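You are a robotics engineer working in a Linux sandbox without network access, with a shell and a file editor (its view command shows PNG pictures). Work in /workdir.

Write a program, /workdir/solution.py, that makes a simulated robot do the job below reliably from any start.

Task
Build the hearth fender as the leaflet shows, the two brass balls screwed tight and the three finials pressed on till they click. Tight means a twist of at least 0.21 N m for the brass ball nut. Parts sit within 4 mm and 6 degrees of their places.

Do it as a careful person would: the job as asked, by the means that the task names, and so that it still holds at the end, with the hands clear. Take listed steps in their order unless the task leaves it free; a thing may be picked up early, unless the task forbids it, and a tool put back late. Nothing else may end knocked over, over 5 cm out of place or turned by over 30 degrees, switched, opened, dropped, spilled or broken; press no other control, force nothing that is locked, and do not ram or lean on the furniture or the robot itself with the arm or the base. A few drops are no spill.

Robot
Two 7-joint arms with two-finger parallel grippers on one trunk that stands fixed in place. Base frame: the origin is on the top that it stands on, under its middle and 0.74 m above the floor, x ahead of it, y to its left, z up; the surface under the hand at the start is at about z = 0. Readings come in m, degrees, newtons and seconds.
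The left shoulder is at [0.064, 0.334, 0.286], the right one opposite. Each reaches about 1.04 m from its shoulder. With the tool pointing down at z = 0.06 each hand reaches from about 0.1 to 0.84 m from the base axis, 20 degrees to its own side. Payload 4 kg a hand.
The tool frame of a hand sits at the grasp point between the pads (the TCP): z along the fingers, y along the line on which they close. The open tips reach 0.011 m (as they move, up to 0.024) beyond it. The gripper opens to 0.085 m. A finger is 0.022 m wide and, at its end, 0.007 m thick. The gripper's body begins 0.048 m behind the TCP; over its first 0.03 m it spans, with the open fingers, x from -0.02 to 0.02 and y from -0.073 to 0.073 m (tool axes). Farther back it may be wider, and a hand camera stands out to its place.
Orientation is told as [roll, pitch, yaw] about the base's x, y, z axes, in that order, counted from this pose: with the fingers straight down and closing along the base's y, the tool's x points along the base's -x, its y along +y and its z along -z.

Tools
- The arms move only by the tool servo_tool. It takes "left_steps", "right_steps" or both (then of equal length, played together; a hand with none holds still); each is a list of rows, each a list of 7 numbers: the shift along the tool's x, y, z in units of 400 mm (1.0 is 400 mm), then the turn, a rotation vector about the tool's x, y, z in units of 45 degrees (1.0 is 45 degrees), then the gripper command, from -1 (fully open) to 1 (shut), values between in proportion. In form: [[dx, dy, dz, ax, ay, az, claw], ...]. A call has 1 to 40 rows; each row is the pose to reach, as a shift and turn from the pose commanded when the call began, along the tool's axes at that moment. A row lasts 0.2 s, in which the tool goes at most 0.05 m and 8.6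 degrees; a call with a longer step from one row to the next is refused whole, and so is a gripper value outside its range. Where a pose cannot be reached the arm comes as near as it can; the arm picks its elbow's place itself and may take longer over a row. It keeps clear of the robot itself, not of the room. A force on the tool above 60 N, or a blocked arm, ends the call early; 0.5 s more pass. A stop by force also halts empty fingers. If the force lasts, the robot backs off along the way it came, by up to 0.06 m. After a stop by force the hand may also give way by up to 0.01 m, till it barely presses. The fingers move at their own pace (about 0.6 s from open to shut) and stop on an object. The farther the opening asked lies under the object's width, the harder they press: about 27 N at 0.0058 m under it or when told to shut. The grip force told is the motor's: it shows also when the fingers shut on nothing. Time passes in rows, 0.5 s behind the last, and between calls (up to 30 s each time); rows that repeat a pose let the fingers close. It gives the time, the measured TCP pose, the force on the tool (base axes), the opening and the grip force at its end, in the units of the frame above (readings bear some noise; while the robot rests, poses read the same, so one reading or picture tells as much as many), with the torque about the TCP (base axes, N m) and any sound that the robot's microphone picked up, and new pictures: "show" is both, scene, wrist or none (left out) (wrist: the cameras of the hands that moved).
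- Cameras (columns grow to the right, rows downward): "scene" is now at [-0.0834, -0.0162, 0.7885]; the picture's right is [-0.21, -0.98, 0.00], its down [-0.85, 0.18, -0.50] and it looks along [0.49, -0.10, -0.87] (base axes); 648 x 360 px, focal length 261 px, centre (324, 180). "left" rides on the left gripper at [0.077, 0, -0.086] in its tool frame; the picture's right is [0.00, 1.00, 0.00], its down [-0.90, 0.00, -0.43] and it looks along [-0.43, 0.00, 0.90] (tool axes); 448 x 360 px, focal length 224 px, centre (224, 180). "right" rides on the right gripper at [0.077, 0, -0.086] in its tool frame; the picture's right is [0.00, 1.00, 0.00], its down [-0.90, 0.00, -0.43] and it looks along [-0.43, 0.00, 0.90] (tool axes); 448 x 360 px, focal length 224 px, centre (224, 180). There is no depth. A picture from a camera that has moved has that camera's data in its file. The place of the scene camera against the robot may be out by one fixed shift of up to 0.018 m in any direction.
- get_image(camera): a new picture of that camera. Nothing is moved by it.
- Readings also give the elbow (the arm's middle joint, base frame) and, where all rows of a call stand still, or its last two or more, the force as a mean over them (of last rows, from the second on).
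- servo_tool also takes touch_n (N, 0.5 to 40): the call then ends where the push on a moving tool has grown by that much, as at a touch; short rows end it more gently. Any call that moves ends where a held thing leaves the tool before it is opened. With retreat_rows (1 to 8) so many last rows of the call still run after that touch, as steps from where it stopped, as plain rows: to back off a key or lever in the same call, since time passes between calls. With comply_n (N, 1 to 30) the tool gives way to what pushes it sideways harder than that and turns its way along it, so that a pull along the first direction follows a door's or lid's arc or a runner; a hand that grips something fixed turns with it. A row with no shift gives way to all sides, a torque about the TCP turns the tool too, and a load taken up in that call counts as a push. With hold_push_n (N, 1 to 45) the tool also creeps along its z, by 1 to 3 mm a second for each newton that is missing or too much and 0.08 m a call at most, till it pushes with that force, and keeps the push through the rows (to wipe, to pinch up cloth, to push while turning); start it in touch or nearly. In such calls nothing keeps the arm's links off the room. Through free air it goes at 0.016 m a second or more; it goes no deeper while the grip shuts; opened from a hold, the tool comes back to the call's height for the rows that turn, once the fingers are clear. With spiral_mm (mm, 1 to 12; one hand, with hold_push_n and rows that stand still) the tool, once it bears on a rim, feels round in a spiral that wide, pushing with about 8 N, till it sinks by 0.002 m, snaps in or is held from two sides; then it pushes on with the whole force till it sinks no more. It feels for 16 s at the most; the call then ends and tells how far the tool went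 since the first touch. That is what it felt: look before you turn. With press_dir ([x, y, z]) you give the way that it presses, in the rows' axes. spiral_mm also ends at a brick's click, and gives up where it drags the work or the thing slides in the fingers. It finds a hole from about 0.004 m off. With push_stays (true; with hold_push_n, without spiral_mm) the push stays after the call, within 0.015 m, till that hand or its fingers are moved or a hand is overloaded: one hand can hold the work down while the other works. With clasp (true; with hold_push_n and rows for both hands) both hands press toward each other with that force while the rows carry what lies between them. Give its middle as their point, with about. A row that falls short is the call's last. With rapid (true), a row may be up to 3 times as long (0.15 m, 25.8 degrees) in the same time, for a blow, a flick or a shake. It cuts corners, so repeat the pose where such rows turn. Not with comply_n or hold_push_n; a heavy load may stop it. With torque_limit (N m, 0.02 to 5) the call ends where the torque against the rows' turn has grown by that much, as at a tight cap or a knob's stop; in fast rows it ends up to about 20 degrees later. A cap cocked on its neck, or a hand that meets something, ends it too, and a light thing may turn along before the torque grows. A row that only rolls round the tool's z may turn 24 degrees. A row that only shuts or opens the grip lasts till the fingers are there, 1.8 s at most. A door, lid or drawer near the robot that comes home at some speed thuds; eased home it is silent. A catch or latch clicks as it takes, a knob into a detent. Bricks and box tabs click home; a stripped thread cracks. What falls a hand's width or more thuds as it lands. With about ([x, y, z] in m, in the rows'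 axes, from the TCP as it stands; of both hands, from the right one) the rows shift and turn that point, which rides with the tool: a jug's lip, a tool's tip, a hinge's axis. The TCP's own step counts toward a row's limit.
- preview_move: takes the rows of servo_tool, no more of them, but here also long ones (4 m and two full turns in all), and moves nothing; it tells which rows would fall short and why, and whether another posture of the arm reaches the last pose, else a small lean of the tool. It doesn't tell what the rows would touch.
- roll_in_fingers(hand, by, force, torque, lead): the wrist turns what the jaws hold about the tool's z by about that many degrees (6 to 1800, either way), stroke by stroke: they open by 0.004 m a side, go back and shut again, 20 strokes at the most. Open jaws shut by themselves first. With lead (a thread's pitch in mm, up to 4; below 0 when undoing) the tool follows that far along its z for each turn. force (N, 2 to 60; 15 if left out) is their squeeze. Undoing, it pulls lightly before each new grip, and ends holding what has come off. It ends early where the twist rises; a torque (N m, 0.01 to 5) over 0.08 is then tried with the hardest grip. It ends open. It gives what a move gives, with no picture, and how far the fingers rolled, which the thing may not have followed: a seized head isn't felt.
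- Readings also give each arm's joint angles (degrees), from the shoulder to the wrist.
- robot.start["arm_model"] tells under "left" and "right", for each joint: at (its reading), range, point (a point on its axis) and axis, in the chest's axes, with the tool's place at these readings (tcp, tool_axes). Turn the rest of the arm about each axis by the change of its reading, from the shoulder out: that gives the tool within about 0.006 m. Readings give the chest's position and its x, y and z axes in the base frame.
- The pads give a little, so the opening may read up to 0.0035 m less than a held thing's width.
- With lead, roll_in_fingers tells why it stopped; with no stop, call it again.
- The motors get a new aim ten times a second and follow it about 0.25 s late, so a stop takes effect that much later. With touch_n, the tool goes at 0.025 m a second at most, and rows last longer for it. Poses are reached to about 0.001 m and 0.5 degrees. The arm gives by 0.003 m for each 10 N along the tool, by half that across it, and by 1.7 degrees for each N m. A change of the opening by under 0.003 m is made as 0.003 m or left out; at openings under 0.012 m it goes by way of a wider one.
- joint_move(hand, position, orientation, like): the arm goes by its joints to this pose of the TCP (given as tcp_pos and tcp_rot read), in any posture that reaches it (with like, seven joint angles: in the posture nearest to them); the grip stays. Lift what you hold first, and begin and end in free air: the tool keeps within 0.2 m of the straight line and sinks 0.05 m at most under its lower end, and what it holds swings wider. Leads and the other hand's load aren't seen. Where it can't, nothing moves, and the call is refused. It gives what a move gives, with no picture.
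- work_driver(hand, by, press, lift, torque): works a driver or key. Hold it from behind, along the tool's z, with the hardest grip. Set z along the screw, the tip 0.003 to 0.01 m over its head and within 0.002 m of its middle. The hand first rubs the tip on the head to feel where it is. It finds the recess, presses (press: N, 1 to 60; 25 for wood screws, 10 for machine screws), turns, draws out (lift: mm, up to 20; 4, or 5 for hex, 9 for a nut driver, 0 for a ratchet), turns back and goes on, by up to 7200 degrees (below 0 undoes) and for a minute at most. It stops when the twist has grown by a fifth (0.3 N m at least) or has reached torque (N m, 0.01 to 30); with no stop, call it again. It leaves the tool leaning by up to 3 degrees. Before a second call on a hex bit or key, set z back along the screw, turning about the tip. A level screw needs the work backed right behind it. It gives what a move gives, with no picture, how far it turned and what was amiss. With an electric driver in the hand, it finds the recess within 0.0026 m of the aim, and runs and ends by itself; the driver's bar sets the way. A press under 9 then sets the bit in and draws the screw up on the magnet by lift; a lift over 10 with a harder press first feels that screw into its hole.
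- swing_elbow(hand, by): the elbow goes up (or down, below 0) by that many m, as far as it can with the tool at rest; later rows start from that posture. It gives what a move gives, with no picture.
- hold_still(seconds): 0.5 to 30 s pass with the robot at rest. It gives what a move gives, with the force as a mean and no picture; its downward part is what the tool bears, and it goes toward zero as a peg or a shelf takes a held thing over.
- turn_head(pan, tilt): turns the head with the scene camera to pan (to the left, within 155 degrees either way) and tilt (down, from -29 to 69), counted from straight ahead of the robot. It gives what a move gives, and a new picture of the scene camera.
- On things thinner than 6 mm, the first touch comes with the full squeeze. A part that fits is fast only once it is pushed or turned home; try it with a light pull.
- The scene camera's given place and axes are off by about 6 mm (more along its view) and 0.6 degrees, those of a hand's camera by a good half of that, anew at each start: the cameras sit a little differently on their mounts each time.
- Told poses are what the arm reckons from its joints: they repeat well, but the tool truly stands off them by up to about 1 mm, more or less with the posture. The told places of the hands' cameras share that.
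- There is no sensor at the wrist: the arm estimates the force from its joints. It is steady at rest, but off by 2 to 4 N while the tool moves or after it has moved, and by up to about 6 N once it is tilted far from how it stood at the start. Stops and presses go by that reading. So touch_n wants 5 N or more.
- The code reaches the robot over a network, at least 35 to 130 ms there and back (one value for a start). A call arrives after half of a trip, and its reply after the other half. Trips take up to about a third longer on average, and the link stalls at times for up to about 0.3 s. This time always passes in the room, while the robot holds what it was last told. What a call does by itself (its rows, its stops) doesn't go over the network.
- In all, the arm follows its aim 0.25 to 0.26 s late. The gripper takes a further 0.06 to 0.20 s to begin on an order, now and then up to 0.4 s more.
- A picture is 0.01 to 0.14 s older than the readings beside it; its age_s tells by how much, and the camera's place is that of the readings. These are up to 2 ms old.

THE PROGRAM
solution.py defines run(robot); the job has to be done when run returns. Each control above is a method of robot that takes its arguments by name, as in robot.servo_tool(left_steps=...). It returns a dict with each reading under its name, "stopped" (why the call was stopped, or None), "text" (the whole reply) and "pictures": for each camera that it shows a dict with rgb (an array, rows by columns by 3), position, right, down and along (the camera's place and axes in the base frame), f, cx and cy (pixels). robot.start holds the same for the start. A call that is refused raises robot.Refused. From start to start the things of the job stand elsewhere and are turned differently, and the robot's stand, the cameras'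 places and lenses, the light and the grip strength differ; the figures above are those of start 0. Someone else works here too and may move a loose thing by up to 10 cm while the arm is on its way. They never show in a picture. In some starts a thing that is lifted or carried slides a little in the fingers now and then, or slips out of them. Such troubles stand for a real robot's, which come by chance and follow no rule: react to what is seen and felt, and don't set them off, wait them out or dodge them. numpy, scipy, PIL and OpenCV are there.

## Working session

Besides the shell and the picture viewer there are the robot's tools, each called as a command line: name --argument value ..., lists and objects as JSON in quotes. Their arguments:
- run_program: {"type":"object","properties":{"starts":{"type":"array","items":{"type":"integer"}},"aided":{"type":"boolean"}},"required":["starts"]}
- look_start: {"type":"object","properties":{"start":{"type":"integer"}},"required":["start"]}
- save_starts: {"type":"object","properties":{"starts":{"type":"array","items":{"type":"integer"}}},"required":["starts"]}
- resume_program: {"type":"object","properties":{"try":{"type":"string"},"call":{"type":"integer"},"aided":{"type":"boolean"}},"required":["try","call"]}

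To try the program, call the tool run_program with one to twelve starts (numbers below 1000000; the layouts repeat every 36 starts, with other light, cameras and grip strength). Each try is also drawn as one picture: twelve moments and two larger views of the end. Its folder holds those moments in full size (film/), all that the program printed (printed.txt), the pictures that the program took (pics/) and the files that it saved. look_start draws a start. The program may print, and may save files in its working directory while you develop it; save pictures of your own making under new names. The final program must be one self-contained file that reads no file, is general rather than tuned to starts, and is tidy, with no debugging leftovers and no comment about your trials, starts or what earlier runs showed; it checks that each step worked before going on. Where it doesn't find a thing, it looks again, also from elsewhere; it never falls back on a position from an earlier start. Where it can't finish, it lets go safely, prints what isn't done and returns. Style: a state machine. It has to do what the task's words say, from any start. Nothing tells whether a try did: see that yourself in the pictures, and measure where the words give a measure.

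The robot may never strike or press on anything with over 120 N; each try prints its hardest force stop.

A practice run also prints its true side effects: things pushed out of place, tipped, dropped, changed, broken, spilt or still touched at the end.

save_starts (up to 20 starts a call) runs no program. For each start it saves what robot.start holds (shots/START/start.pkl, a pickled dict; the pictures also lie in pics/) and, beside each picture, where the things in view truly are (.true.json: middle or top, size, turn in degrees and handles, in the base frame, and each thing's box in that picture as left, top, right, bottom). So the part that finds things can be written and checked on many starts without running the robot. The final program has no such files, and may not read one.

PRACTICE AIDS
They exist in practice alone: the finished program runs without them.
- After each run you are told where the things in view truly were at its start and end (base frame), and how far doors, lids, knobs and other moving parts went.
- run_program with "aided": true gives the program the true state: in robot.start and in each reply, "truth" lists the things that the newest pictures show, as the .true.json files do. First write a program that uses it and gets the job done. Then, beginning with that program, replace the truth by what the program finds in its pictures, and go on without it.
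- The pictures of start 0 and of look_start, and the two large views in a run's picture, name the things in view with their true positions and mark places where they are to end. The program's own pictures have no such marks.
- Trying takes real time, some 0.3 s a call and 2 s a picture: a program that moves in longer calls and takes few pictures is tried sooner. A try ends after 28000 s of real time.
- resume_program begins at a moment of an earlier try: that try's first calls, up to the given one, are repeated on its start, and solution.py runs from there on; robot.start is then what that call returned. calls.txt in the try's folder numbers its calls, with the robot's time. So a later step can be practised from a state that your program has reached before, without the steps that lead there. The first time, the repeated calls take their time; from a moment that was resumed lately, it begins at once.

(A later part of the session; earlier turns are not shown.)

```bash
cd /workdir && cat dev/rec.py dev/x_rec.py dev/x_aid.py dev/build.py
```

```text
"""Development wrapper: records every call, logs states and fits, saves overlays."""
import pickle,time,os,sys,traceback,gzip,json
import numpy as np, cv2
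def wrap(G,robot,**opt):
    log=open('log.txt','w'); rec=open('rec.pkl','wb'); n=[0]; t0=time.time()
    def L(*a): print(*a,file=log,flush=True)
    def r3(v,k=4): return np.round(np.asarray(v,float),k).tolist()
    pickle.dump(robot.start,rec)
    Link=G['Link']; ask=Link.ask; state={}
    def ask2(self,control,**k):
        n[0]+=1
        try: r=ask(self,control,**k)
        except self.refused as e:
            L('  #%d'%n[0],control,'REFUSED',str(e)[:200]); pickle.dump((control,k,str(e)),rec); raise
        pickle.dump((control,k,dict(r)),rec); rec.flush()
        if r.get('truth'): state['truth']=r['truth']
        side=k.get('hand') or k.get('camera') or ('left' if 'left_steps' in k else 'right')
        ex=' / '.join(l for l in r['text'].split('\n') if not l.startswith(('left','right','time','chest','head','picture')))
        ex=ex.replace('the force on the tool changed by as much as was asked','TOUCH').replace("; the commanded pose now lies on the row's line, as far along as the tool got",'')[:200]
        if control=='get_image': L('  #%d pic'%n[0],side)
        elif side+'_tcp_pos' in r and control!='turn_head':
            L('  #%d'%n[0],control[:5],side[0],'t%.0f'%r['time'],r[side+'_tcp_pos'],r[side+'_tcp_rot'],'F',r[side+'_contact_force'],'g',r[side+'_finger_gap'],{a:b for a,b in k.items() if a in('touch_n','hold_push_n','spiral_mm')} or '',ex)
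        elif 'fall short' in r['text']: L('  #%d'%n[0],control,ex)
        return r
    Link.ask=ask2
    Pic=G['Picture']; init=Pic.__init__
    def init2(self,*a,**k): init(self,*a,**k); self.n=n[0]
    Pic.__init__=init2
    os.makedirs('ov',exist_ok=True); cv2.setNumThreads(1); G['print']=lambda *a:L('PRINT',*a)
    import tempfile,functools
    def spill(a):
        m=np.memmap(tempfile.TemporaryFile(dir='/tmp'),a.dtype,'w+',shape=a.shape); m[:]=a; return np.asarray(m)
    def spill_all(d):
        m=spill(np.stack(list(d.values()))); return dict(zip(d,m))
    for nm,how in(('colour',spill),('tones',spill_all)):
        prop=functools.cached_property(lambda self,f=getattr(Pic,nm).func,how=how:how(f(self))); prop.__set_name__(Pic,nm); setattr(Pic,nm,prop)
    def overlay(tag,p,things,others):
        im=cv2.resize(np.uint8(255*(p.rgb/255)**0.7),None,fx=2,fy=2,interpolation=cv2.INTER_CUBIC)
        for t in things:
            o=G['Outline'](t,p,G['Obstacles']([x for x in (*things,*others) if x is not t]))
            for (u,v),k in zip((p.project(G['carry'](t.pose,o.points))+0.5)*2-0.5,o.outer):
                cv2.circle(im,(int(u*4),int(v*4)),2,(255,0,0) if k else (0,255,0),-1,shift=2)
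        cv2.imwrite('ov/%04d_%s.jpg'%(p.n,tag),im[:,:,::-1])
    def terr(t):
        c=[np.array(x['centre']) for x in state.get('truth',[]) if t.shape.name in x['name']]
        return '' if not c else 'err '+str(r3(min((t.middle-x for x in c),key=np.linalg.norm)*1000,1))
    def desc(t): return '%s %s z%s %.2f'%(t.shape.name,r3(t.middle,3),r3(t.pose[:3,2],2),t.score)
    def delta(a,b): d=G['inverse'](a)@b; return '%s %s'%(r3(d[:3,3]*1000,1),r3(np.degrees(G['rotvec'](d[:3,:3])),1))
    Job,Sight,Scene=G['Job'],G['Sight'],G['Scene']
    def snapshot(job,name):
        s=job.scene
        if s and s.things:
            pickle.dump(dict(n=n[0],name=name,things=[(t.shape.name,t.pose,t.score) for t in s.things],slots=[s.things.index(x.part) if x.part else None for x in s.slots],
                clutter=np.float32(s.clutter.points),bench=(s.bench.axes,s.bench.low,s.bench.high,s.bench.wall),cams={a.side:(a.camera.error,a.camera.bench_colour()) for a in job.arms},out=[a.side for a in job.sight.out]),gzip.open('snap_%04d.pkl'%n[0],'wb',1))
    for name in 'begin survey choose approach grip lift bring put_aside align insert withdraw screw click set_down release verify inspect recover'.split():
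        def make(name,f):
            def g(self):
                L('==',name,'cpu %.0f real %.0f'%(time.process_time(),time.time()-t0))
                state['job']=self
                if time.time()-t0>opt.get('limit',2400) or state.get('setbacks',0)>opt.get('setbacks',8): raise TimeoutError('dev limit')
                if name=='choose':
                    snapshot(self,name)
                    if opt.get('stop') and opt['stop'](self): return None
                if name=='approach': planned=self.move.part.pose
                try: r=f(self)
                except G['Setback'] as e: L('!! SETBACK',e); state['setbacks']=state.get('setbacks',0)+1; raise
                finally:
                    if name=='approach' and 'pic' in state:
                        t=self.move.part; p=state.pop('pic'); overlay('pre',p,[t],self.scene.things)
                        L('  pre',desc(t),'support',r3(G['support']([t],p,self.scene.things),2),'moved',delta(planned,t.pose),terr(t),r3(list(G['kind_evidence'](t,[p],self.scene.without(t,*self.scene.of(G['RACK']))).values()),2) if t.shape in G['BARS'] else '')
                if name in('survey','recover') and self.scene:
                    for t in self.scene.things: L('   ',desc(t))
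                    L('    clutter',len(self.scene.clutter.points),'cams',[delta(np.eye(4),a.camera.error) for a in self.arms])
                if name=='choose' and r==self.approach:
                    m=self.move; L('  move',desc(m.part),m.arm.side,'to',('slot %d'%self.scene.slots.index(m.slot)) if m.slot else r3(m.goal[:3,3],3),'cost %.1f'%m.cost,'grip',r3(m.grip[:3,3],3),'lean %.0f'%G['angle'](m.pick.poses[1][:3,2],[0,0,-1]),'open',m.pick.opening)
                    state.pop('pic',None)
                if name=='bring' and self.put: L('  put lean %.0f cost %.1f'%(G['angle'](self.put.poses[1][:3,2],[0,0,-1]),self.put.cost))
                if name in('insert','click','screw') and self.move.arm.load: L('  height %.1f'%(self.height()*1000))
                return r
            return g
        if hasattr(Job,name): setattr(Job,name,make(name,getattr(Job,name)))
    def patch(cls,name):
        def deco(g):
            f=getattr(cls,name); setattr(cls,name,lambda self,*a,**k:g(f,self,*a,**k))
        return deco
    @patch(Sight,'picture')
    def _(f,self,*a,**k): state['pic']=p=f(self,*a,**k); return p
    def true_off(arm):
        h=arm.held; c=[x for x in state.get('truth',[]) if h.shape.name in x['name']]
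        if not c: return None,None
        x=min(c,key=lambda x:np.linalg.norm(h.middle-x['centre']))
        if np.linalg.norm(h.middle-x['centre'])>0.06: return None,None
        return arm.tool[:3,:3].T@(x['centre']-h.middle),x
    def note(arm,tag):
        e,x=true_off(arm)
        if e is not None: L('  TRUE',tag,arm.load.shape.name,'in tool',r3(e*1000,1),'tilt',x['tilt'],'believed %.0f'%G['angle'](arm.held.pose[:3,2],[0,0,1]),'gap',arm.gap)
        return e
    def keep(kind,arm,p,**more):
        s=state['job'].scene
        pickle.dump(dict(kind=kind,n=p.n,side=arm.side,tool=arm.tool,gap=arm.gap,load=arm.load and (arm.load.shape.name,arm.load.pose),truth=state.get('truth'),
            things=[(t.shape.name,t.pose) for t in s.things],slots=[s.things.index(x.part) if x.part else None for x in s.slots],q=[a.q for a in state['job'].arms],
            error=arm.camera.error,colour=arm.camera.bench_colour(),**more),cases); cases.flush()
    cases=open('cases.pkl','wb')
    @patch(Sight,'fit_load')
    def _(f,self,arm,p):
        keep('load',arm,p); e=note(arm,'side')
        if opt.get('true_load') and e is not None and np.hypot(e[0],e[2])>0.004:
            L('  AID: load corrected'); sh=arm.load.shape; mid=G['carry'](arm.load.pose,sh.middle); ax=arm.load.pose[:3,2]
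            across=np.cross([0,1,0],ax); lever=mid@ax
            if sh in G['BARS'] and abs(lever)>0.02: arm.load.pose=G['shift'](*ax*(e@ax))@G['turn']([0,1,0],np.degrees(e@across/lever))@arm.load.pose
            else: arm.load.pose=G['shift'](e[0],0,e[2])@arm.load.pose
        a=arm.load.pose; s=f(self,arm,p); h=arm.held; overlay('load',p,[h],self.scene.things)
        L('  load','mid',r3((G['carry'](arm.load.pose,h.shape.middle)-G['carry'](a,h.shape.middle))*1000,1),'rot',r3(np.degrees(G['rotvec'](arm.load.pose[:3,:3]@a[:3,:3].T)),1),terr(h)); return s
    if opt.get('true_load'):
        for nm in('lift','release','screw','click'):
            def make2(nm,f):
                def g(self):
                    arm=self.move.arm; keep('before '+nm,arm,self.sight.picture(arm)); note(arm,'before '+nm); r=f(self)
                    if nm=='lift': keep('lifted',arm,self.sight.picture(arm)); note(arm,'lifted')
                    return r
                return g
            setattr(Job,nm,make2(nm,getattr(Job,nm)))
    @patch(Sight,'watch_fender')
    def _(f,self,arm,p,guides):
        keep('fender',arm,p); note(arm,'over'); a=self.scene.base.pose; s=f(self,arm,p,guides); others=self.scene.without(*guides)+[arm.held]; overlay('fender',p,guides+[arm.held],others)
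        L('  fender',s,r3(G['support'](guides,p,others),2),delta(a,self.scene.base.pose),terr(self.scene.base)); return s
    @patch(Scene,'sits')
    def _(f,self,slot,pics):
        s=f(self,slot,pics); overlay('sits',pics[-1],[slot.part],self.things); keep('sits',state['job'].arms[0],pics[0],pics=[p.n for p in pics],slot=self.slots.index(slot),errors=[a.camera.error for a in state['job'].arms],colours=[a.camera.bench_colour() for a in state['job'].arms])
        L('  sits',self.slots.index(slot),s,[r3(G['support']([slot.part],p,self.things),2) for p in pics],terr(slot.part)); return s
    try: Job(robot).run()
    except TimeoutError: L('DEV LIMIT'); print('dev limit')
    except Exception:
        L(traceback.format_exc()); print(traceback.format_exc()[-400:])
    import resource
    s=state['job'].scene; print('placed',sum(x.part is not None for x in s.slots) if s else 0,'setbacks',state.get('setbacks',0),end=' ')
    print('cpu %.0f real %.0f calls %d mem %d'%(time.process_time(),time.time()-t0,n[0],resource.getrusage(0).ru_maxrss/1024))
def run(robot):
    import sys; sys.path.insert(0,'/workdir/dev')
    import rec
    rec.wrap(globals(),robot)
def run(robot):
    import sys; sys.path.insert(0,'/workdir/dev')
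    import rec
    rec.wrap(globals(),robot,true_load=True,limit=2300)
import glob,sys
parts=[open(f).read().rstrip()+'\n' for f in sorted(glob.glob('/workdir/src/*.py'))]
text='\n\n'.join(parts)
open('/workdir/dev/core.py','w').write(text)
for extra in sys.argv[1:]: text+='\n\n'+open(extra).read()
open('/workdir/solution.py','w').write(text)
```

```bash
cd /workdir && cat src/g_sight.py src/e_arm.py
```

```text
# ----------------------------------------------------------------------------- looking

SKYLINE = Thing(Shape("all that may stand on the bench", None, [box((-1000, 1500), (-1500, 1500), (0, 265))]), np.eye(4))
SURVEY_HEIGHT, NEAR = 0.44, 0.25
IN_HAND = {"flat": freedom(3, 0.4, 3, 0.4, 4, 0.5), "round": freedom(2, 0.4, 2, 2, 4, 2)}


class Sight:
    """Takes the cameras where they are needed, and keeps the scene up to date by their pictures."""

    def __init__(self, link, arms):
        self.link, self.arms, self.scene = link, arms, None
        self.out, self.sweeps, self.calibrated = set(arms), 0, False

    def park(self, arm, things=None):
        if arm in self.out:
            room = Room(arm, self.scene.things if things is None else things, self.scene, arm.other.q)
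            if not arm.travel([arm.parked], room):
                raise Setback(f"the {arm.side} arm finds no way up")
            self.out.discard(arm)

    def go(self, arm, postures, things):
        """Move one arm, with the other one parked. Tells whether there was a way."""
        self.park(arm.other, things)
        self.out.add(arm)
        return arm.travel(postures, Room(arm, things, self.scene))

    def picture(self, arm, hidden=()):
        data = self.link.ask("get_image", camera=arm.side)["pictures"][arm.side]
        robot = arm.in_own_picture() + arm.other.body(arm.other.q) + [Thing(MAST, np.eye(4))]
        return Picture(data, arm.camera, robot + list(hidden), self.scene.bench)

    def find_bench(self):
        camera, pictures = Camera(), []
        robot = [Thing(MAST, np.eye(4))] + [part for arm in self.arms for part in arm.body(arm.q)]
        for pan in (-35, 25):
            pictures.append(Picture(self.link.call("turn_head", pan=pan, tilt=58)["pictures"]["scene"], camera, robot))
            camera.learn(pictures[-1])
        self.scene = Scene(Bench(pictures))

    def views(self, arms, target, count, distance=NEAR, high=False, taken=(), across=None):
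        """Pictures of a point from different sides, or from above all things; the arm that is out goes first."""
        things, pictures = [SKYLINE] if high else self.scene.things, []
        for _ in range(count):
            poses = [picture.pose for picture in (*taken, *pictures)]
            options = [(cost + 2 * (arm not in self.out), k, arm, q) for arm in arms for k, (cost, q) in enumerate(
                viewpoints(arm, Room(arm, things, self.scene), target, distance, poses, high, across))]
            for _, _, arm, q in sorted(options, key=lambda option: option[0])[:6]:
                if arm.load is None:
                    arm.set_fingers(FULL_GAP)
                if self.go(arm, [q], things):
                    pictures.append(self.picture(arm, [arm.held] if arm.load else []))
                    break
        return pictures

    def sweep(self):
        """Pictures of all of the bench that is in reach; each sweep takes them from other places."""
        bench, pictures = self.scene.bench, []
        offset = 0.618 * self.sweeps % 1
        rows = np.linspace(bench.low[1] + 0.2, bench.high[1] - 0.2, 3) + 0.1 * ((offset + 0.5) % 1 - 0.5)
        columns = np.arange(bench.low[0] + 0.15 - 0.12 * offset, bench.high[0] - 0.05, 0.25)
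        points = [np.array([u, v]) @ bench.axes for k, u in enumerate(columns) for v in rows[::(-1) ** k]]
        points = [p for p in points if p[0] > -0.02 and np.hypot(p[0] - 0.1, p[1] * 1.15) < 0.93]
        self.sweeps += 1
        for arm in sorted(self.arms, key=lambda arm: arm not in self.out):
            for point in (p for p in points if (p[1] > 0) == (arm.side == "left")):
                for picture in self.views([arm], point, 1, SURVEY_HEIGHT, high=True):
                    arm.camera.learn(picture)
                    pictures.append(picture)
        return pictures

    def calibrate(self, pictures, near):
        """Learn how the hands' cameras sit, from views of the base."""
        base, chosen = self.scene.base, []
        for arm in sorted(self.arms, key=lambda arm: arm not in self.out):
            views = best_views(base, [p for p in pictures if p.camera is arm.camera], 4)
            views = [p for p in views if p.shows(p.project(carry(base.pose, BASE.vertices))).mean() > 0.7]
            fresh = (self.views([arm], base.middle, 4) if near
                     else self.views([arm], base.middle, 2 - len(views), SURVEY_HEIGHT, True, views))
            for picture in fresh:
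                arm.camera.learn(picture)
            pictures += fresh
            chosen += views + fresh
        adjust([base], chosen, ON_BENCH, (5 if near else 12) * MM, self.scene.without(base),
               cameras=[arm.camera for arm in self.arms])
        for picture in pictures:
            picture.develop()
        self.scene.put_fender(base.pose)
        self.calibrated = near

    def look_at_rack(self, pictures):
        """Add views across the block while a bar is still to be set, and see which bars stand in it."""
        scene = self.scene
        for rack in scene.of(RACK) if scene.loose(*BARS) or any(map(scene.missing, BARS)) else ():
            pictures += self.views(self.arms, rack.middle + 0.08 * EZ, 2, 0.33, high=True, across=rack.pose[:3, 1])
            scene.read_rack(pictures)

    def survey(self):
        """Look over the whole bench, and closer at all that is in doubt."""
        scene, pictures = self.scene, self.sweep()
        if scene.of(BASE):
            self.find_fender(pictures)
            scene.review(pictures)
        else:
            scene.search([BASE], pictures)
            if not scene.of(BASE):
                return
            self.calibrate(pictures, near=False)
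        scene.search(FIXTURES, pictures)
        if scene.of(LEAFLET):
            scene.bench.keep_wall_behind(max(scene.of(LEAFLET), key=lambda leaflet: leaflet.score))
        self.look_at_rack(pictures)
        if not self.calibrated:
            if self.sweeps < 2 and not (scene.of(LEAFLET) and scene.loose(*BARS)):
                return      # the hands go no lower till the tall things are known
            scene.clutter = Clutter(pictures, scene.things)
            self.calibrate(pictures, near=True)
            scene.review(pictures)
            scene.read_rack(pictures)
        scene.search([*FIXTURES, *PARTS], pictures)
        scene.clutter = Clutter(pictures, scene.things)
        inspected = []
        for _ in range(3):
            fresh = [part for part in scene.loose() if part not in inspected and scene.in_doubt(part)]
            if inspected and not fresh:
                break
            for part in fresh:
                pictures += self.views(self.arms, part.middle, 3 if part.shape in BARS else 2)
            scene.review(pictures)
            scene.search(PARTS, pictures)
            inspected += fresh + [scene.base]
        scene.clutter = Clutter(pictures, scene.things)

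    def look_around(self, place):
        """Bring the scene up to date around a place."""
        scene = self.scene
        place = place * (1, 1, 0)
        pictures = self.views(self.arms, place + 0.02 * EZ, 3, 0.33)
        if pictures:
            self.find_fender(pictures)
            scene.review(pictures)
            scene.search([RACK, RING_BLOCK], pictures, place - 0.25, place + 0.25)
            if any(np.linalg.norm(rack.middle - place) < 0.22 for rack in scene.of(RACK)):
                self.look_at_rack(pictures)
            scene.search(PARTS, pictures, place - 0.25, place + 0.25)
            scene.clutter.carve(pictures)
            scene.clutter.leave_out(scene.things)

    def find_fender(self, pictures):
        """Follow the base if it has been moved."""
        scene = self.scene
        base, before = scene.base, scene.base.pose
        views = best_views(base, pictures, 4)
        if agreement(base, views, scene.things)[1] < 0.7:
            return
        if examine(base, views, scene.things) < SURE:
            others = scene.without(base, *scene.mounted)
            field = Field("iron", pictures, others, scene.bench, base.middle - 0.2, base.middle + 0.2)
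            found = max([base] + discover(BASE, 1, field, pictures, others, scene.doubt), key=lambda t: t.score)
            base.pose = found.pose if found.score > SURE / 2 else before
        scene.put_fender(base.pose @ turn(EZ, 180 * (base.pose[:3, 0] @ before[:3, 0] < 0)))

    def check_fender(self, slots):
        """Look at some slots from several sides, and give up the parts that do not sit in them."""
        scene = self.scene
        middle = np.mean([slot.part.middle for slot in slots], 0)
        pictures = self.views(self.arms, middle, 3, NEAR if len(slots) == 1 else 0.3)
        if not pictures:
            return True
        self.find_fender(pictures)
        astray = [slot for slot in slots if not scene.sits(slot, pictures)]
        for slot in astray:
            part, slot.part = slot.part, None
            if examine(part, pictures, scene.things) < SURE / 2:
                scene.things.remove(part)
        return not astray

    def step_aside(self, arm):
        """Shift the hand to where its camera sees the part in the fingers against the bare bench."""
        scene, load, room = self.scene, arm.load, Room(arm, self.scene.things, self.scene)
        alike = Obstacles([thing for thing in scene.things if thing.shape.tone == load.shape.tone])
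        corners, options = carry(load.pose, scattered(load.shape.vertices, 30)), []
        for distance, azimuth in [(0, 0), *itertools.product((0.05, 0.1), range(0, 360, 45))]:
            tool = shift(*distance * heading(azimuth)) @ arm.tool
            eye = carry(tool, CAMERA_MOUNT[:3, 3])
            rays = carry(tool, corners) - eye
            ground = eye + rays * eye[2] / np.maximum(-rays[:, 2:], 1e-3)
            blind = alike.hides(eye, ground, 0.012).any(0) | ~scene.bench.contains(ground)
            blind |= scene.clutter.clearance(ground[:, None], 0.0) < 0.015
            options.append((blind.mean() + 1.5 * distance, len(options), tool))
        for _, k, tool in sorted(options):
            way = line(arm.tool, tool, 0.02)
            q, reached = arm.chain.follow(arm.q[None], tool)
            if k == 0 or (room.around(arm.moving_spheres(), way).min() > 0.01 and reached[0]
                          and arm.link_clearance(q, room)[0] > 0.012 and arm.can_glide(tool)):
                return k and arm.glide(tool, rest=1)

    def watch_load(self, arm):
        """Fit the pose of the part in the fingers, which may have slid."""
        self.step_aside(arm)
        self.fit_load(arm, self.picture(arm))

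    def fit_load(self, arm, picture):
        held, tool = arm.held, arm.tool
        adjust([held], [picture], freedom(0.3, 0.6, 0.3, 0.4, 0.2, 0.5), 2 * MM, self.scene.things, tool)
        arm.load.pose = inverse(tool) @ held.pose

    def watch_fender(self, arm, picture, guides):
        """Fit the fender by the parts that guide the one in the fingers. Tells whether it is still there."""
        scene = self.scene
        start, others = guides[0].pose, scene.without(*guides) + [arm.held]
        base = scene.base.pose
        adjust(guides, [picture], freedom(3, 3, 0.3, 0.2, 0.2, 1.5), 3 * MM, others)
        worth, points = support(guides, picture, others)
        scene.put_fender(guides[0].pose @ inverse(start) @ base if worth > 0.35 else base)
        return worth > 0.3 or points < 60
# ----------------------------------------------------------------------------- arms

TOOL_DOWN = np.diag([-1.0, 1.0, -1.0])
CAMERA_MOUNT = pose(np.column_stack([EY, unit((-0.9027, 0, -0.4302)), unit((-0.4302, 0, 0.9027))]),
                    (0.077, 0, -0.086))
HOVERING = np.radians([0, -6, 0, 58, 0, 110, 0])
LINK_RADIUS, ELBOW_RADIUS = 0.058, 0.068
ROBOT_MARGIN, TRAVEL_MARGIN = 0.02, 0.018


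class Room:
    """What a moving arm has to keep clear of; the other arm counts as parked unless its posture is given."""

    def __init__(self, arm, things, scene=None, other_posture=None):
        self.things, self.scene = Obstacles([*things, *(scene.bench.walls if scene else ())]), scene
        other = arm.other.body(arm.other.parked if other_posture is None else other_posture)
        self.body = Obstacles([Thing(MAST, np.eye(4)), Thing(HEAD, np.eye(4))] + other)
        self.column = Obstacles(arm.body(arm.q)[:1])

    def clearance(self, centres, radii, own_column=True):
        free = np.minimum(self.things.clearance(centres, radii), (centres[..., 2] - radii).min(1) + 3 * MM)
        for body in (self.body, self.column)[:1 + own_column]:
            free = np.minimum(free, body.clearance(centres, radii, 0.04 + ROBOT_MARGIN) - ROBOT_MARGIN)
        return np.minimum(free, self.scene.clutter.clearance(centres, radii)) if self.scene else free

    def screens(self, eye, point):
        return any(solids.hides(eye, point[None]).any() for solids in (self.things, self.body, self.column))

    def around(self, spheres, poses):
        return self.clearance(carry(np.array(poses), spheres[:, :3]), spheres[:, 3])


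class Arm:
    """One arm: its readings, its plans in joint space and its moves."""

    def __init__(self, link, side):
        self.link, self.side, self.other = link, side, None
        start = link.reply
        self.chain = Chain(start["arm_model"][side],
                           pose(np.array(start["chest axes"]).T, start["chest position"]))
        upright = np.radians([[0, -20, swing, 60, 0, 60, 0] for swing in (-12, 12)])
        self.parked = upright[np.abs(self.chain.forward(upright)[0][:, 1, 3]).argmin()]     # leaning inward
        self.camera = Camera()
        self.opening = FULL_GAP
        self.load = None            # the thing in the fingers, with its pose in the tool frame

    def reading(self, name):
        return np.array(self.link.reply[f"{self.side}_{name}"], float)

    @property
    def tool(self):
        turned = Rotation.from_euler("xyz", self.reading("tcp_rot"), degrees=True).as_matrix()
        return pose(turned @ TOOL_DOWN, self.reading("tcp_pos"))

    @property
    def q(self):
        return np.radians(self.reading("joint angles"))

    @property
    def gap(self):
        return float(np.clip(self.reading("finger_gap"), 0, FULL_GAP))

    @property
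    def held(self):
        return Thing(self.load.shape, self.tool @ self.load.pose)

    def body(self, q):
        """Column, upper arm, forearm and hand in a posture."""
        tools, points, _ = self.chain.forward(q[None])
        shoulder, elbow, wrist = points[0, [1, 3, 5]] / MM
        links = [strut(self.chain.shoulder / MM * (1, 1, 0), self.chain.shoulder / MM + 50 * EZ, 50)]
        links += [strut(a - 45 * unit(b - a), b + 45 * unit(b - a), LINK_RADIUS / MM)
                  for a, b in ((shoulder, elbow), (elbow, wrist))]
        return ([Thing(Shape("link", None, [link]), np.eye(4)) for link in links]
                + [Thing(hand_shape(round(FULL_GAP / MM)), tools[0])])

    def in_own_picture(self):
        solids = hand_shape(round(self.gap / MM)).solids
        return self.body(self.q)[:3] + [Thing(Shape("fingers", None, solids[:2] + solids[6:]), self.tool)]

    # ---- planning

    def link_clearance(self, q, room):
        """The free room around upper arm and forearm, and between upper arm and hand."""
        tools, points, _ = self.chain.forward(q)
        shoulder, elbow, wrist = (points[:, j, None] for j in (1, 3, 5))
        shares = np.linspace(0, 1, 7)[:, None]
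        upper, fore = shoulder + shares * (elbow - shoulder), elbow + shares * (wrist - elbow)
        radii = np.where(np.arange(11) == 4, ELBOW_RADIUS, LINK_RADIUS)
        free = room.clearance(np.hstack([upper[:, 2:], fore[:, 1:]]), radii, own_column=False)
        hand = carry(tools, [(0, 0, -0.2), (0.05, 0, -0.15), (0.05, 0, -0.09), (0, 0, -0.06)])
        folded = np.linalg.norm(hand[:, :, None] - upper[:, None], axis=-1).min((1, 2)) - 0.125
        return np.minimum(free, folded)

    def postures_along(self, poses, room):
        """Postures at the first pose from which the arm follows all of them, the best first; and its cost."""
        first = self.chain.postures(poses[0])
        q = first = first[first[:, 5] > 0]
        cost = np.zeros(len(q))
        for target in poses:
            if not len(q):
                break
            moved, reached = self.chain.follow(q, target, 3)
            slack, free = np.degrees(self.chain.slack(moved)), self.link_clearance(moved, room)
            good = reached & (slack > 4) & (free > 0.012) & (np.abs(moved - q).max(1) < 0.6)
            strain = np.maximum(0, 1 - slack / 20) + np.maximum(0, 1 - free / 0.04)
            first, q, cost = first[good], moved[good], np.maximum(cost, strain)[good]
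        if not len(q):
            return q, np.inf
        elbow = self.chain.forward(q)[1][:, 3] - self.chain.shoulder
        cost = cost + 2.5 * (0.42 - elbow[:, 2]) + 0.25 * np.abs(first[:, [2, 4]]).sum(1)
        cost = cost + 0.1 * np.abs(first - self.q).max(1)
        return first[np.argsort(cost)], cost.min()

    def moving_spheres(self):
        spheres = hand_shape(round(self.gap / MM)).spheres
        if self.load is None:
            return spheres
        load = self.load.shape.spheres
        return np.vstack([spheres, np.column_stack([carry(self.load.pose, load[:, :3]), load[:, 3]])])

    def route(self, goal, room):
        """Postures on the way to the goal, with free straight moves in joint space between them."""
        spheres = self.moving_spheres()

        def clearance(q):
            return np.minimum(room.around(spheres, self.chain.forward(q)[0]), self.link_clearance(q, room))

        nodes = [self.q, goal, HOVERING, (self.q + goal) / 2]
        for q in (nodes[0], nodes[1], nodes[3]):
            tool = self.chain.forward(q[None])[0][0]
            inward = unit((self.chain.shoulder - tool[:3, 3]) * (1, 1, 0))
            for rise, pull in ((0.07, 0), (0.15, 0), (0.26, 0), (0.08, 0.08), (0.2, 0.15), (0.12, -0.12)):
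                raised, reached = self.chain.follow(q[None], shift(*(rise * EZ + pull * inward)) @ tool, 7)
                if reached[0] and self.chain.slack(raised)[0] > 0.03:
                    nodes.append(raised[0])
        for swing in (-0.7, 0.7):
            nodes += [np.array([swing, *HOVERING[1:6], roll]) for roll in (self.q[6], goal[6])]
        nodes = np.array(nodes)
        tools, free = self.chain.forward(nodes)[0], clearance(nodes)

        def is_free(a, b):
            span = np.abs(nodes[b] - nodes[a]).max()
            length = max(span * 0.35, np.linalg.norm(tools[b, :3, 3] - tools[a, :3, 3]))
            shares = np.linspace(0, 1, int(length / 0.02) + 3)[1:-1]
            need = np.minimum.reduce([np.full(len(shares), TRAVEL_MARGIN), free[a] - MM + 0.1 * length * shares,
                                      free[b] - MM + 0.1 * length * (1 - shares)])
            way = nodes[a] + shares[:, None] * (nodes[b] - nodes[a])
            return all((clearance(way[k::3]) >= need[k::3]).all() for k in range(min(3, len(way))))

        usable = [k for k in range(1, len(nodes)) if k == 1 or free[k] > TRAVEL_MARGIN]
        effort = np.abs(nodes[:, None] - nodes).max(-1) + 0.3
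        queue, done = [(0.0, 0.0, (0,))], set()
        while queue:
            _, spent, way = heapq.heappop(queue)
            last = way[-1]
            if last in done or (len(way) > 1 and not is_free(way[-2], last)):
                continue
            if last == 1:
                return nodes[list(way[1:])]
            done.add(last)
            for k in usable:
                total = spent + effort[last, k]
                heapq.heappush(queue, (total + (k != 1) * effort[k, 1], total, way + (k,)))
        return None

    # ---- moving

    def travel(self, postures, room):
        """Go to one of these postures through free air. Tells whether there was a way."""
        for goal in postures[:8]:
            way = self.route(goal, room)
            if way is not None and all(self.jump(q) for q in way):
                return True
        return False

    def jump(self, goal):
        """Move by the joints, in legs short enough for the robot to take the straight way."""
        start = self.q
        legs = int(np.abs(goal - start)[:6].max() / np.radians(75)) + 1
        for q in np.linspace(start, goal, legs + 1)[1:] if np.abs(goal - start).max() > 0.005 else ():
            tool = self.chain.forward(q[None])[0][0]
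            angles = Rotation.from_matrix(tool[:3, :3] @ TOOL_DOWN).as_euler("xyz", degrees=True)
            try:
                reply = self.link.call("joint_move", hand=self.side, position=tool[:3, 3].tolist(),
                                       orientation=angles.tolist(), like=np.degrees(q).tolist())
            except self.link.refused:
                return False
            if reply["stopped"]:
                raise Setback(f"the {self.side} arm was stopped on its way: {reply['stopped']}")
            if apart(self.tool, tool)[0] > 0.01:
                return False
        return True

    def rows(self, poses):
        here, claw = inverse(self.tool), float(np.clip(1 - 2 * self.opening / FULL_GAP, -1, 1))
        steps = [here @ target for target in poses]
        return {self.side + "_steps": [[*(s[:3, 3] / 0.4).tolist(), *(rotvec(s[:3, :3]) / (np.pi / 4)).tolist(), claw]
                                       for s in steps]}

    def play(self, poses, **options):
        return self.link.call("servo_tool", **self.rows(poses), **options)

    def glide(self, target, step=0.02, rest=0, **options):
        """Move the tool on a straight line and stay there for some rows. Tells whether nothing stopped it."""
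        poses = line(self.tool, target, step) + [target] * rest
        return not any(self.play(poses[k:k + 40], **options)["stopped"] for k in range(0, len(poses), 40))

    def press(self, force, rows=5, **options):
        """Push straight down with a force."""
        self.play([self.tool] * rows, hold_push_n=force, press_dir=(-self.tool[2, :3]).tolist(), **options)

    def can_glide(self, *targets):
        """Whether the robot itself finds these poses in reach, one after the other."""
        reply = self.link.ask("preview_move", **self.rows(targets))
        return "fall short" not in reply["text"]

    def set_fingers(self, opening):
        self.opening = float(np.clip(opening, 0, FULL_GAP))
        if abs(self.gap - self.opening) > 2 * MM:
            self.play([self.tool] * 2)


class Link:
    """The robot's controls, with the newest readings and what was heard."""

    def __init__(self, robot):
        self.robot, self.refused, self.reply = robot, robot.Refused, robot.start
        self.sounds = ""

    def ask(self, control, **arguments):
        return getattr(self.robot, control)(**arguments)

    def call(self, control, **arguments):
        self.reply = self.ask(control, **arguments)
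        self.sounds += " ".join(row for row in self.reply["text"].splitlines() if row.startswith("heard"))
        return self.reply
```

```bash
cd /workdir && cat src/c2_fitting.py src/d_scene.py
```

```text
# ----------------------------------------------------------------------------- fitting shapes to pictures

def freedom(x, y, z, roll, pitch, yaw):
    """How far a pose may be off along and about three axes, given in mm and degrees."""
    return np.append(np.array([x, y, z]) * MM, np.radians([roll, pitch, yaw]))


ON_BENCH, ANY_WAY = freedom(20, 20, 0.02, 0.02, 0.02, 20), freedom(20, 20, 15, 15, 15, 20)
IN_HOLE, CAMERA_PLAY = freedom(2, 2, 0.3, 1, 1, 1), freedom(4, 4, 4, 0.5, 0.5, 0.5)
BLUR, SHAPE_ERROR = 0.4, 0.3 * MM      # by so many pixels and so much an outline may be off on all sides


def within(polygon, uv):
    """Which places lie in a convex polygon."""
    sides = np.roll(polygon, -1, 0) - polygon
    offsets = uv[:, None] - polygon
    turns = sides[:, 0] * offsets[..., 1] - sides[:, 1] * offsets[..., 0]
    return (turns >= 0).all(1) | (turns <= 0).all(1)


class Outline:
    """Points on the edges of a thing that a picture should show, with their outward normals in it."""

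    def __init__(self, thing, picture, screens, most=350):
        self.thing, self.picture = thing, picture
        shape, ends, inward, owner, on_hull = thing.shape, [], [], [], []
        openings = []

        def add(points, pairs, sign, index, hull):
            for pair in pairs:
                ends.append(points[list(pair)])
                inward.append((*points.mean(0), sign))
                owner.append(index)
                on_hull.append(hull)

        for index, solid in enumerate(shape.solids):
            points = carry(thing.pose, solid.vertices)
            if picture.local(points)[:, 2].min() > 0.015:
                hull = cv2.convexHull(np.float32(picture.project(points)), returnPoints=False).ravel()
                pairs = list(zip(hull, np.roll(hull, -1)))
                add(points, pairs, 1, index, True)
                taken = {frozenset(pair) for pair in pairs}
                add(points, [pair for pair in solid.creases if frozenset(pair) not in taken], 1, -1, False)
        for solid in shape.holes + shape.pits:
            rims = sorted((carry(thing.pose, face) for face in solid.faces),
                          key=lambda rim: np.linalg.norm(rim.mean(0) - picture.eye))
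            if picture.local(np.vstack(rims))[:, 2].min() > 0.015:
                pairs = [(k - 1, k) for k in range(len(rims[0]))]
                add(rims[0], pairs, -1, 0, solid in shape.holes)
                if solid in shape.holes:
                    add(rims[1], pairs, -1, -2, True)
                    openings.append([picture.project(rim) for rim in rims])
        self.points, self.normals, self.outer = np.zeros((0, 3)), np.zeros((0, 2)), np.zeros(0, bool)
        if ends:
            self.sample(np.array(ends), np.array(inward), np.array(owner), np.array(on_hull), openings, screens, most)

    def sample(self, ends, inward, owner, on_hull, openings, screens, most):
        picture, thing = self.picture, self.thing
        uv, depth = picture.project(ends), picture.local(ends)[..., 2]
        lengths = np.linalg.norm(uv[:, 1] - uv[:, 0], axis=1) + 1e-9
        total = np.cumsum(lengths)
        marks = np.arange(0.3, total[-1], max(1.5, total[-1] / (4 * most)))
        edge = np.searchsorted(total, marks)
        share = (1 - (total[edge] - marks) / lengths[edge])[:, None]
        place = uv[edge, 0] + share * (uv[edge, 1] - uv[edge, 0])
        share = share * depth[edge, :1] / (share * depth[edge, :1] + (1 - share) * depth[edge, 1:])
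        points = ends[edge, 0] + share * (ends[edge, 1] - ends[edge, 0])
        normals = unit((uv[edge, 1] - uv[edge, 0])[:, ::-1] * (1, -1))
        away = np.sum(normals * (place - picture.project(inward[edge, :3])), 1)
        normals *= (np.where(away < 0, -1, 1) * inward[edge, 3])[:, None]
        owner, beyond = owner[edge], place + 1.3 * normals
        through = np.zeros(len(place), bool)
        for near, far in openings:
            through |= within(near, beyond) & within(far, beyond)
        outer = on_hull[edge] & ((lookup(picture.silhouette([thing]), beyond + 0.5 * normals) < 0.5) | through)
        own = Obstacles([thing]).hides(picture.eye, points)
        own[owner.clip(0, None), np.arange(len(owner))] &= owner == -1
        joint = np.array([s.round for s in thing.shape.solids])[owner.clip(0, None)] & (inward[edge, 3] > 0)
        keep = outer | ~(own.any(0) | (owner == -2) | joint)
        wanted = max(1, (keep & outer).sum())
        keep &= picture.shows(place)
        keep[keep] = ~screens.hides(picture.eye, points[keep], MM).any(0)
        self.in_sight = (keep & outer).sum() / wanted
        keep = np.flatnonzero(keep)[::1 + int(keep.sum() / (1.5 * most))]
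        self.points, self.normals, self.outer = carry(inverse(thing.pose), points[keep]), normals[keep], outer[keep]
        self.rims = (owner[keep, None] == np.unique(owner[keep])) & self.outer[:, None]

    def profiles(self, offsets):
        """Along each normal: how strong an edge is there, and whether it parts the thing's tone from another."""
        picture = self.picture
        uv = picture.project(carry(self.thing.pose, self.points))[:, None] + offsets[:, None] * self.normals[:, None]
        step = 0.75 * self.normals[:, None]
        before, after = lookup(picture.colour, uv - step), lookup(picture.colour, uv + step)
        light = (before + after)[..., 0].mean(1, keepdims=True) / 2 + 12
        strength = np.linalg.norm((after - before) * (1, 2, 4), axis=-1) / light * picture.shows(uv)
        inner, outer = (lookup(picture.tones[self.thing.shape.tone], uv + k * step) for k in (-2, 2))
        if self.thing.shape.tone == "iron":
            inner = np.maximum(inner, 0.6 * ramp((after - before)[..., 0] / light, 0.12, 0.3))
        return strength, inner, outer

    def match(self, window):
        """For each point how far along its normal the best edge lies, and that edge's weight."""
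        offsets = np.linspace(-2, 2, 17 + 8 * int(window / 3)) * window
        strength, inner, outer = self.profiles(offsets)
        kind = np.where(self.outer[:, None], 0.3 + 0.7 * inner * (1 - outer), 0.3)
        peak = (strength[:, 1:-1] >= strength[:, :-2]) & (strength[:, 1:-1] >= strength[:, 2:])
        worth = (kind * strength / (strength + 0.15))[:, 1:-1] * peak
        best = (worth * np.exp(-0.5 * (offsets[1:-1] / window) ** 2)).argmax(1)
        rows = np.arange(len(best))
        left, middle, right = (strength[rows, best + k] for k in range(3))
        fine = np.clip(0.5 * (right - left) / (2 * middle - left - right + 1e-9), -0.5, 0.5)
        return offsets[best + 1] + fine * (offsets[1] - offsets[0]), worth[rows, best] ** 1.5

    def slopes(self, frame):
        """How the points move along their normals when the thing shifts and turns in this frame."""
        picture, points = self.picture, carry(self.thing.pose, self.points)
        local = picture.local(points)
        sideways = np.sum(self.normals * local[:, :2], 1) / local[:, 2]
        push = np.column_stack([self.normals, -sideways]) * picture.focal / local[:, 2:]
        push = push @ picture.pose[:3, :3].T @ frame[:3, :3]
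        return np.hstack([push, np.cross(carry(inverse(frame), points), push)])


def nudge(step):
    return pose(Rotation.from_rotvec(step[3:]).as_matrix(), step[:3])


def unspun(at, like):
    """The pose of a round part, turned about its own axis to be as near as can be to another pose."""
    return aimed(at[:3, 2], like[:3, 0] + np.cross(np.cross(like[:3, 2], at[:3, 2]), like[:3, 0]), at[:3, 3])


def adjust(things, pictures, play, slop, others=(), frame=None, cameras=()):
    """Move some things as one body, and the given cameras, till the edges in the pictures agree.

    play is the freedom in the frame; slop is how far off the edges are looked for.
    """
    frame = shift(*np.mean([t.middle for t in things], 0)) if frame is None else frame
    starts, errors = [t.pose for t in things], [c.error for c in cameras]
    screens = [Obstacles([o for o in (*things, *others) if o is not t]) for t in things]
    spread_ = np.concatenate([play] + [CAMERA_PLAY] * len(cameras))
    state, normal = np.zeros(len(spread_)), np.diag(spread_ ** -2.0)
    for stage in (1, 0.5, 0.25, 0):
        outlines = [Outline(t, p, s) for p in pictures for t, s in zip(things, screens)]
        for _ in range(3):
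            normal, gradient = np.diag(spread_ ** -2.0), -state / spread_ ** 2
            for outline in (o for o in outlines if len(o.points)):
                picture = outline.picture
                scale = picture.focal / np.linalg.norm(outline.thing.middle - picture.eye)
                window = max(1.1, stage * slop * scale)
                miss, weight = outline.match(window)
                weight = weight / (1 + (miss / (0.6 * window)) ** 2) / (0.5 + 0.2 * window) ** 2
                slopes = np.hstack([outline.slopes(frame @ shift(*state[:3]))]
                                   + [-outline.slopes(picture.pose) * (c is picture.camera) for c in cameras])
                # Each solid may look a little fatter or thinner than it is; that tells nothing of its distance.
                rims = outline.rims * weight[:, None]
                pulls = slopes.T @ rims / (rims.sum(0) + (BLUR ** 2 + (SHAPE_ERROR * scale) ** 2) ** -1)
                normal += slopes.T @ (weight[:, None] * slopes) - pulls @ rims.T @ slopes
                gradient += slopes.T @ (weight * miss) - pulls @ rims.T @ miss
            state = state + np.linalg.solve(normal, gradient)
            for thing, start in zip(things, starts):
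                thing.pose = frame @ nudge(state[:6]) @ inverse(frame) @ start
            for k, (camera, error) in enumerate(zip(cameras, errors)):
                camera.error = error @ nudge(state[6 * k + 6:6 * k + 12])
            for picture in pictures:
                picture.develop()
    if len(things) == 1 and things[0].shape in ROUND:
        things[0].pose = unspun(things[0].pose, starts[0])


def agreement(thing, pictures, others=()):
    """The share of a thing's outline that the pictures bear out, and how many whole outlines they hold."""
    others = [o for o in others if o is not thing]
    screens, good, seen = Obstacles(others), 0.0, 0.0
    for picture in pictures:
        outline = Outline(thing, picture, screens)
        if outline.outer.sum() < 6:
            continue
        points = carry(thing.pose, outline.points)
        scale = max(1.0, 0.8 * MM * picture.focal / np.linalg.norm(thing.middle - picture.eye))
        strength, inner, outer = outline.profiles(np.linspace(-1, 1, 5) * scale)
        beyond = picture.project(points) + 2 * scale * outline.normals
        alike = [o for o in others if o.shape.tone == thing.shape.tone]
        blind = (lookup(picture.silhouette(alike, 1), beyond) > 0.5) | ~picture.shows(beyond)
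        if thing.shape.tone == "iron":
            blind |= lookup(picture.over_bench, beyond) < 0.5
        parted = ramp((inner - outer).max(1), 0.15, 0.55)
        edged = ramp(strength.max(1), 0.08, 0.2) * inner.max(1)
        weight = np.where(blind, 0.2, 1) * outline.outer * outline.in_sight / outline.outer.sum()
        good += np.sum(weight * np.where(blind, edged, parted))
        seen += weight.sum()
    return good / (seen + 0.02), seen


def support(things, picture, others=()):
    """How well edges in a picture lie under the things' edges, from 0 to 1; and on how many points that rests."""
    outlines = [Outline(t, picture, Obstacles([o for o in (*things, *others) if o is not t])) for t in things]
    matches = [outline.match(1.1) for outline in outlines if len(outline.points)]
    worth = np.concatenate([np.zeros(0)] + [ramp(weight, 0, 0.08) / (1 + miss ** 2) for miss, weight in matches])
    return worth.sum() / (len(worth) + 10), len(worth)


def telling(thing, picture, others):
    """The pixels whose tone tells whether the thing is there."""
    alike = picture.silhouette([o for o in others if o.shape.tone == thing.shape.tone], 2)
    before = picture.silhouette([o for o in others if o.top > thing.top], 1)
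    return picture.clear * (1 - alike) * (1 - before) * (picture.over_bench if thing.shape.tone == "iron" else 1)


def gain(thing, pictures, others):
    """By how many pixels the thing's tone outweighs all others in its silhouette."""
    return sum(np.vdot(2 * p.tones[thing.shape.tone] - 1, p.silhouette([thing]) * telling(thing, p, others))
               for p in pictures)


def pixel_sums(thing, picture, others):
    """Sums of the thing's tone and of pixels, within its silhouette and in a band around it."""
    tone, usable, body = picture.tones[thing.shape.tone], telling(thing, picture, others), picture.silhouette([thing])
    width = int(9 * MM * picture.focal / np.linalg.norm(thing.middle - picture.eye))
    inner, band = grown(body, -1) * usable, (grown(body, 2 + width) - grown(body, 1)) * usable
    return np.array([np.vdot(tone, inner), inner.sum(), np.vdot(tone, band), band.sum()])


def likeness(thing, pictures, others=()):
    """How far the thing's tone fills its silhouette and keeps out of its surroundings."""
    others = [o for o in others if o is not thing]
    filled, inner, spilt, band = sum(pixel_sums(thing, p, others) for p in pictures) + np.array([0, 10, 0, 10])
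    return filled / inner, spilt / band
# ----------------------------------------------------------------------------- the fender and the scene

PIN_TOP = SOCKET_FLOOR + BAR_LENGTH
CHANNEL_SEAT, BRASS_SEAT = SOCKET_FLOOR + COLLAR, SOCKET_FLOOR + SHOULDER


class Slot:
    """The place of one part in the fender."""

    def __init__(self, step, shape, x, z, lowest=0.0):
        self.step, self.shape, self.part = step, shape, None
        self.at = shift(x * MM, 0, z) @ turn(EX, 90 * (shape is RING))
        self.entry = (BASE_TOP if shape in BARS else PIN_TOP) - z + lowest     # over its seat, it meets the fender here
        self.rise = PIN_TOP - z + lowest + 0.03                                # and is well clear of all of it here


def fender_slots():
    """The steps of the leaflet."""
    top = BRASS_SEAT + RAIL_THICKNESS
    return ([Slot(2, POST, x, SOCKET_FLOOR) for x in (-120, 120)]
            + [Slot(3, KNUCKLED if x == 0 else TWISTED, x, SOCKET_FLOOR) for x in (0, -60, 60)]
            + [Slot(4, CHANNEL, 0, CHANNEL_SEAT)]
            + [Slot(5, RING, x, CHANNEL_SEAT + RAIL_THICKNESS + RING_RADIUS, RING_RADIUS) for x in (-30, 30, -90, 90)]
            + [Slot(6, BRASS, 0, BRASS_SEAT)]
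            + [Slot(7, NUT, x, top) for x in (-120, 120)]
            + [Slot(8, FINIAL, x, top) for x in (0, -60, 60)])


class Scene:
    """What is known to be where. A part in the fingers is not among its things."""

    def __init__(self, bench):
        self.bench, self.things, self.clutter = bench, [], Clutter()
        self.slots, self.phantoms = fender_slots(), []

    def of(self, *shapes):
        return [thing for thing in self.things if thing.shape in shapes]

    def without(self, *things):
        return [thing for thing in self.things if thing not in things]

    @property
    def base(self):
        return self.of(BASE)[0]

    @property
    def mounted(self):
        return [slot.part for slot in self.slots if slot.part]

    def loose(self, *shapes):
        return [thing for thing in self.of(*(shapes or PARTS)) if thing not in self.mounted]

    def missing(self, shape):
        return {**FIXTURES, **PARTS}[shape] - len(self.of(shape))

    def seat(self, slot):
        return self.base.pose @ slot.at

    def put_fender(self, at):
        """Set the base flat on the bench at this pose, with all that is built on it."""
        self.base.pose = aimed(EZ, at[:3, 0], at[:3, 3] * (1, 1, 0))
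        for slot in self.slots:
            if slot.part:
                slot.part.pose = self.seat(slot)

    def mount(self, slot, part):
        slot.part, part.pose = part, self.seat(slot)
        self.things.append(part)

    def doubt(self, thing):
        """Another job's hardware lies beyond the bar block; the bench's edge or a close look may speak against a thing."""
        doubt = 0.4 * sum(p.shape is thing.shape and np.linalg.norm(p.middle - thing.middle) < 0.012
                          for p in self.phantoms)
        doubt += 0.3 * (not self.bench.contains(thing.middle, 0.04))
        if thing.shape in ROUND and self.of(RACK):
            way = (self.of(RACK)[0].middle - self.base.middle) * (1, 1, 0)
            doubt += 0.25 * ((thing.middle - self.base.middle) @ way > way @ way)
        return doubt

    def search(self, shapes, pictures, low=(-0.15, -0.95), high=(1.15, 0.9)):
        """Add what the pictures show of the missing things of these shapes."""
        for shape in shapes:
            if self.missing(shape):
                field = Field(shape.tone, pictures, self.things, self.bench, low, high)
                self.things += discover(shape, self.missing(shape), field, pictures, self.things, self.doubt)

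    def read_rack(self, pictures):
        """Tell anew which bars stand in the block, if the pictures show that."""
        for rack in self.of(RACK):
            views = side_views(rack, pictures)
            if views:
                self.things = [thing for thing in self.things if not self.stands_in_rack(thing)]
                self.things += bars_in_rack(rack, {kind: self.missing(kind) for kind in BARS}, views, self.things)

    def stands_in_rack(self, thing):
        return thing.shape in BARS and thing.pose[2, 2] > 0.95 and any(
            rack.shape.distance(carry(inverse(rack.pose), thing.pose[None, :3, 3]))[0] < 0 for rack in self.of(RACK))

    def in_doubt(self, part):
        """Whether a part is poorly seen, lies on something or lies among unknown things."""
        if self.stands_in_rack(part):
            return False
        spheres = part.shape.spheres
        crowded = self.clutter.clearance(carry(part.pose[None], spheres[:, :3]), spheres[:, 3])[0] < 0.02
        return crowded or part.score < (0.6 if part.shape in RAILS else 0.85) or nearest_rest(part)[1] > MM

    def sits(self, slot, pictures):
        """Whether the pictures show a slot's part in its place."""
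        trial, others = Thing(slot.shape, self.seat(slot)), self.without(slot.part)
        adjust([trial], pictures, freedom(2, 2, 2, 3, 3, 4 if slot.shape is RING else 1), 2.5 * MM, others)
        worth, points = np.transpose([support([trial], picture, others) for picture in pictures])
        offset = np.linalg.norm(trial.middle - slot.part.middle)
        return (worth @ points > 0.35 * points.sum() + 10 and offset < 3.5 * MM
                and angle(trial.pose[:3, 2], slot.part.pose[:3, 2]) < (5 if slot.shape not in (NUT, FINIAL) else 10))

    def review(self, pictures):
        """Fit the known things anew where the pictures show them well, and forget those that are gone."""
        standing = [thing for thing in self.things if self.stands_in_rack(thing)]
        for thing in self.without(self.base, *self.mounted, *standing):
            views, before = best_views(thing, pictures, 4), thing.pose
            if agreement(thing, views, self.things)[1] < 1.2:
                continue
            riders = standing if thing.shape is RACK else []
            if examine(thing, views, self.things) < (SURE if thing.shape in PARTS else SURE / 2):
                self.things = self.without(thing, *riders)
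                self.phantoms += [thing] * (thing.shape in PARTS)
            for bar in riders:
                bar.pose = thing.pose @ inverse(before) @ bar.pose
```

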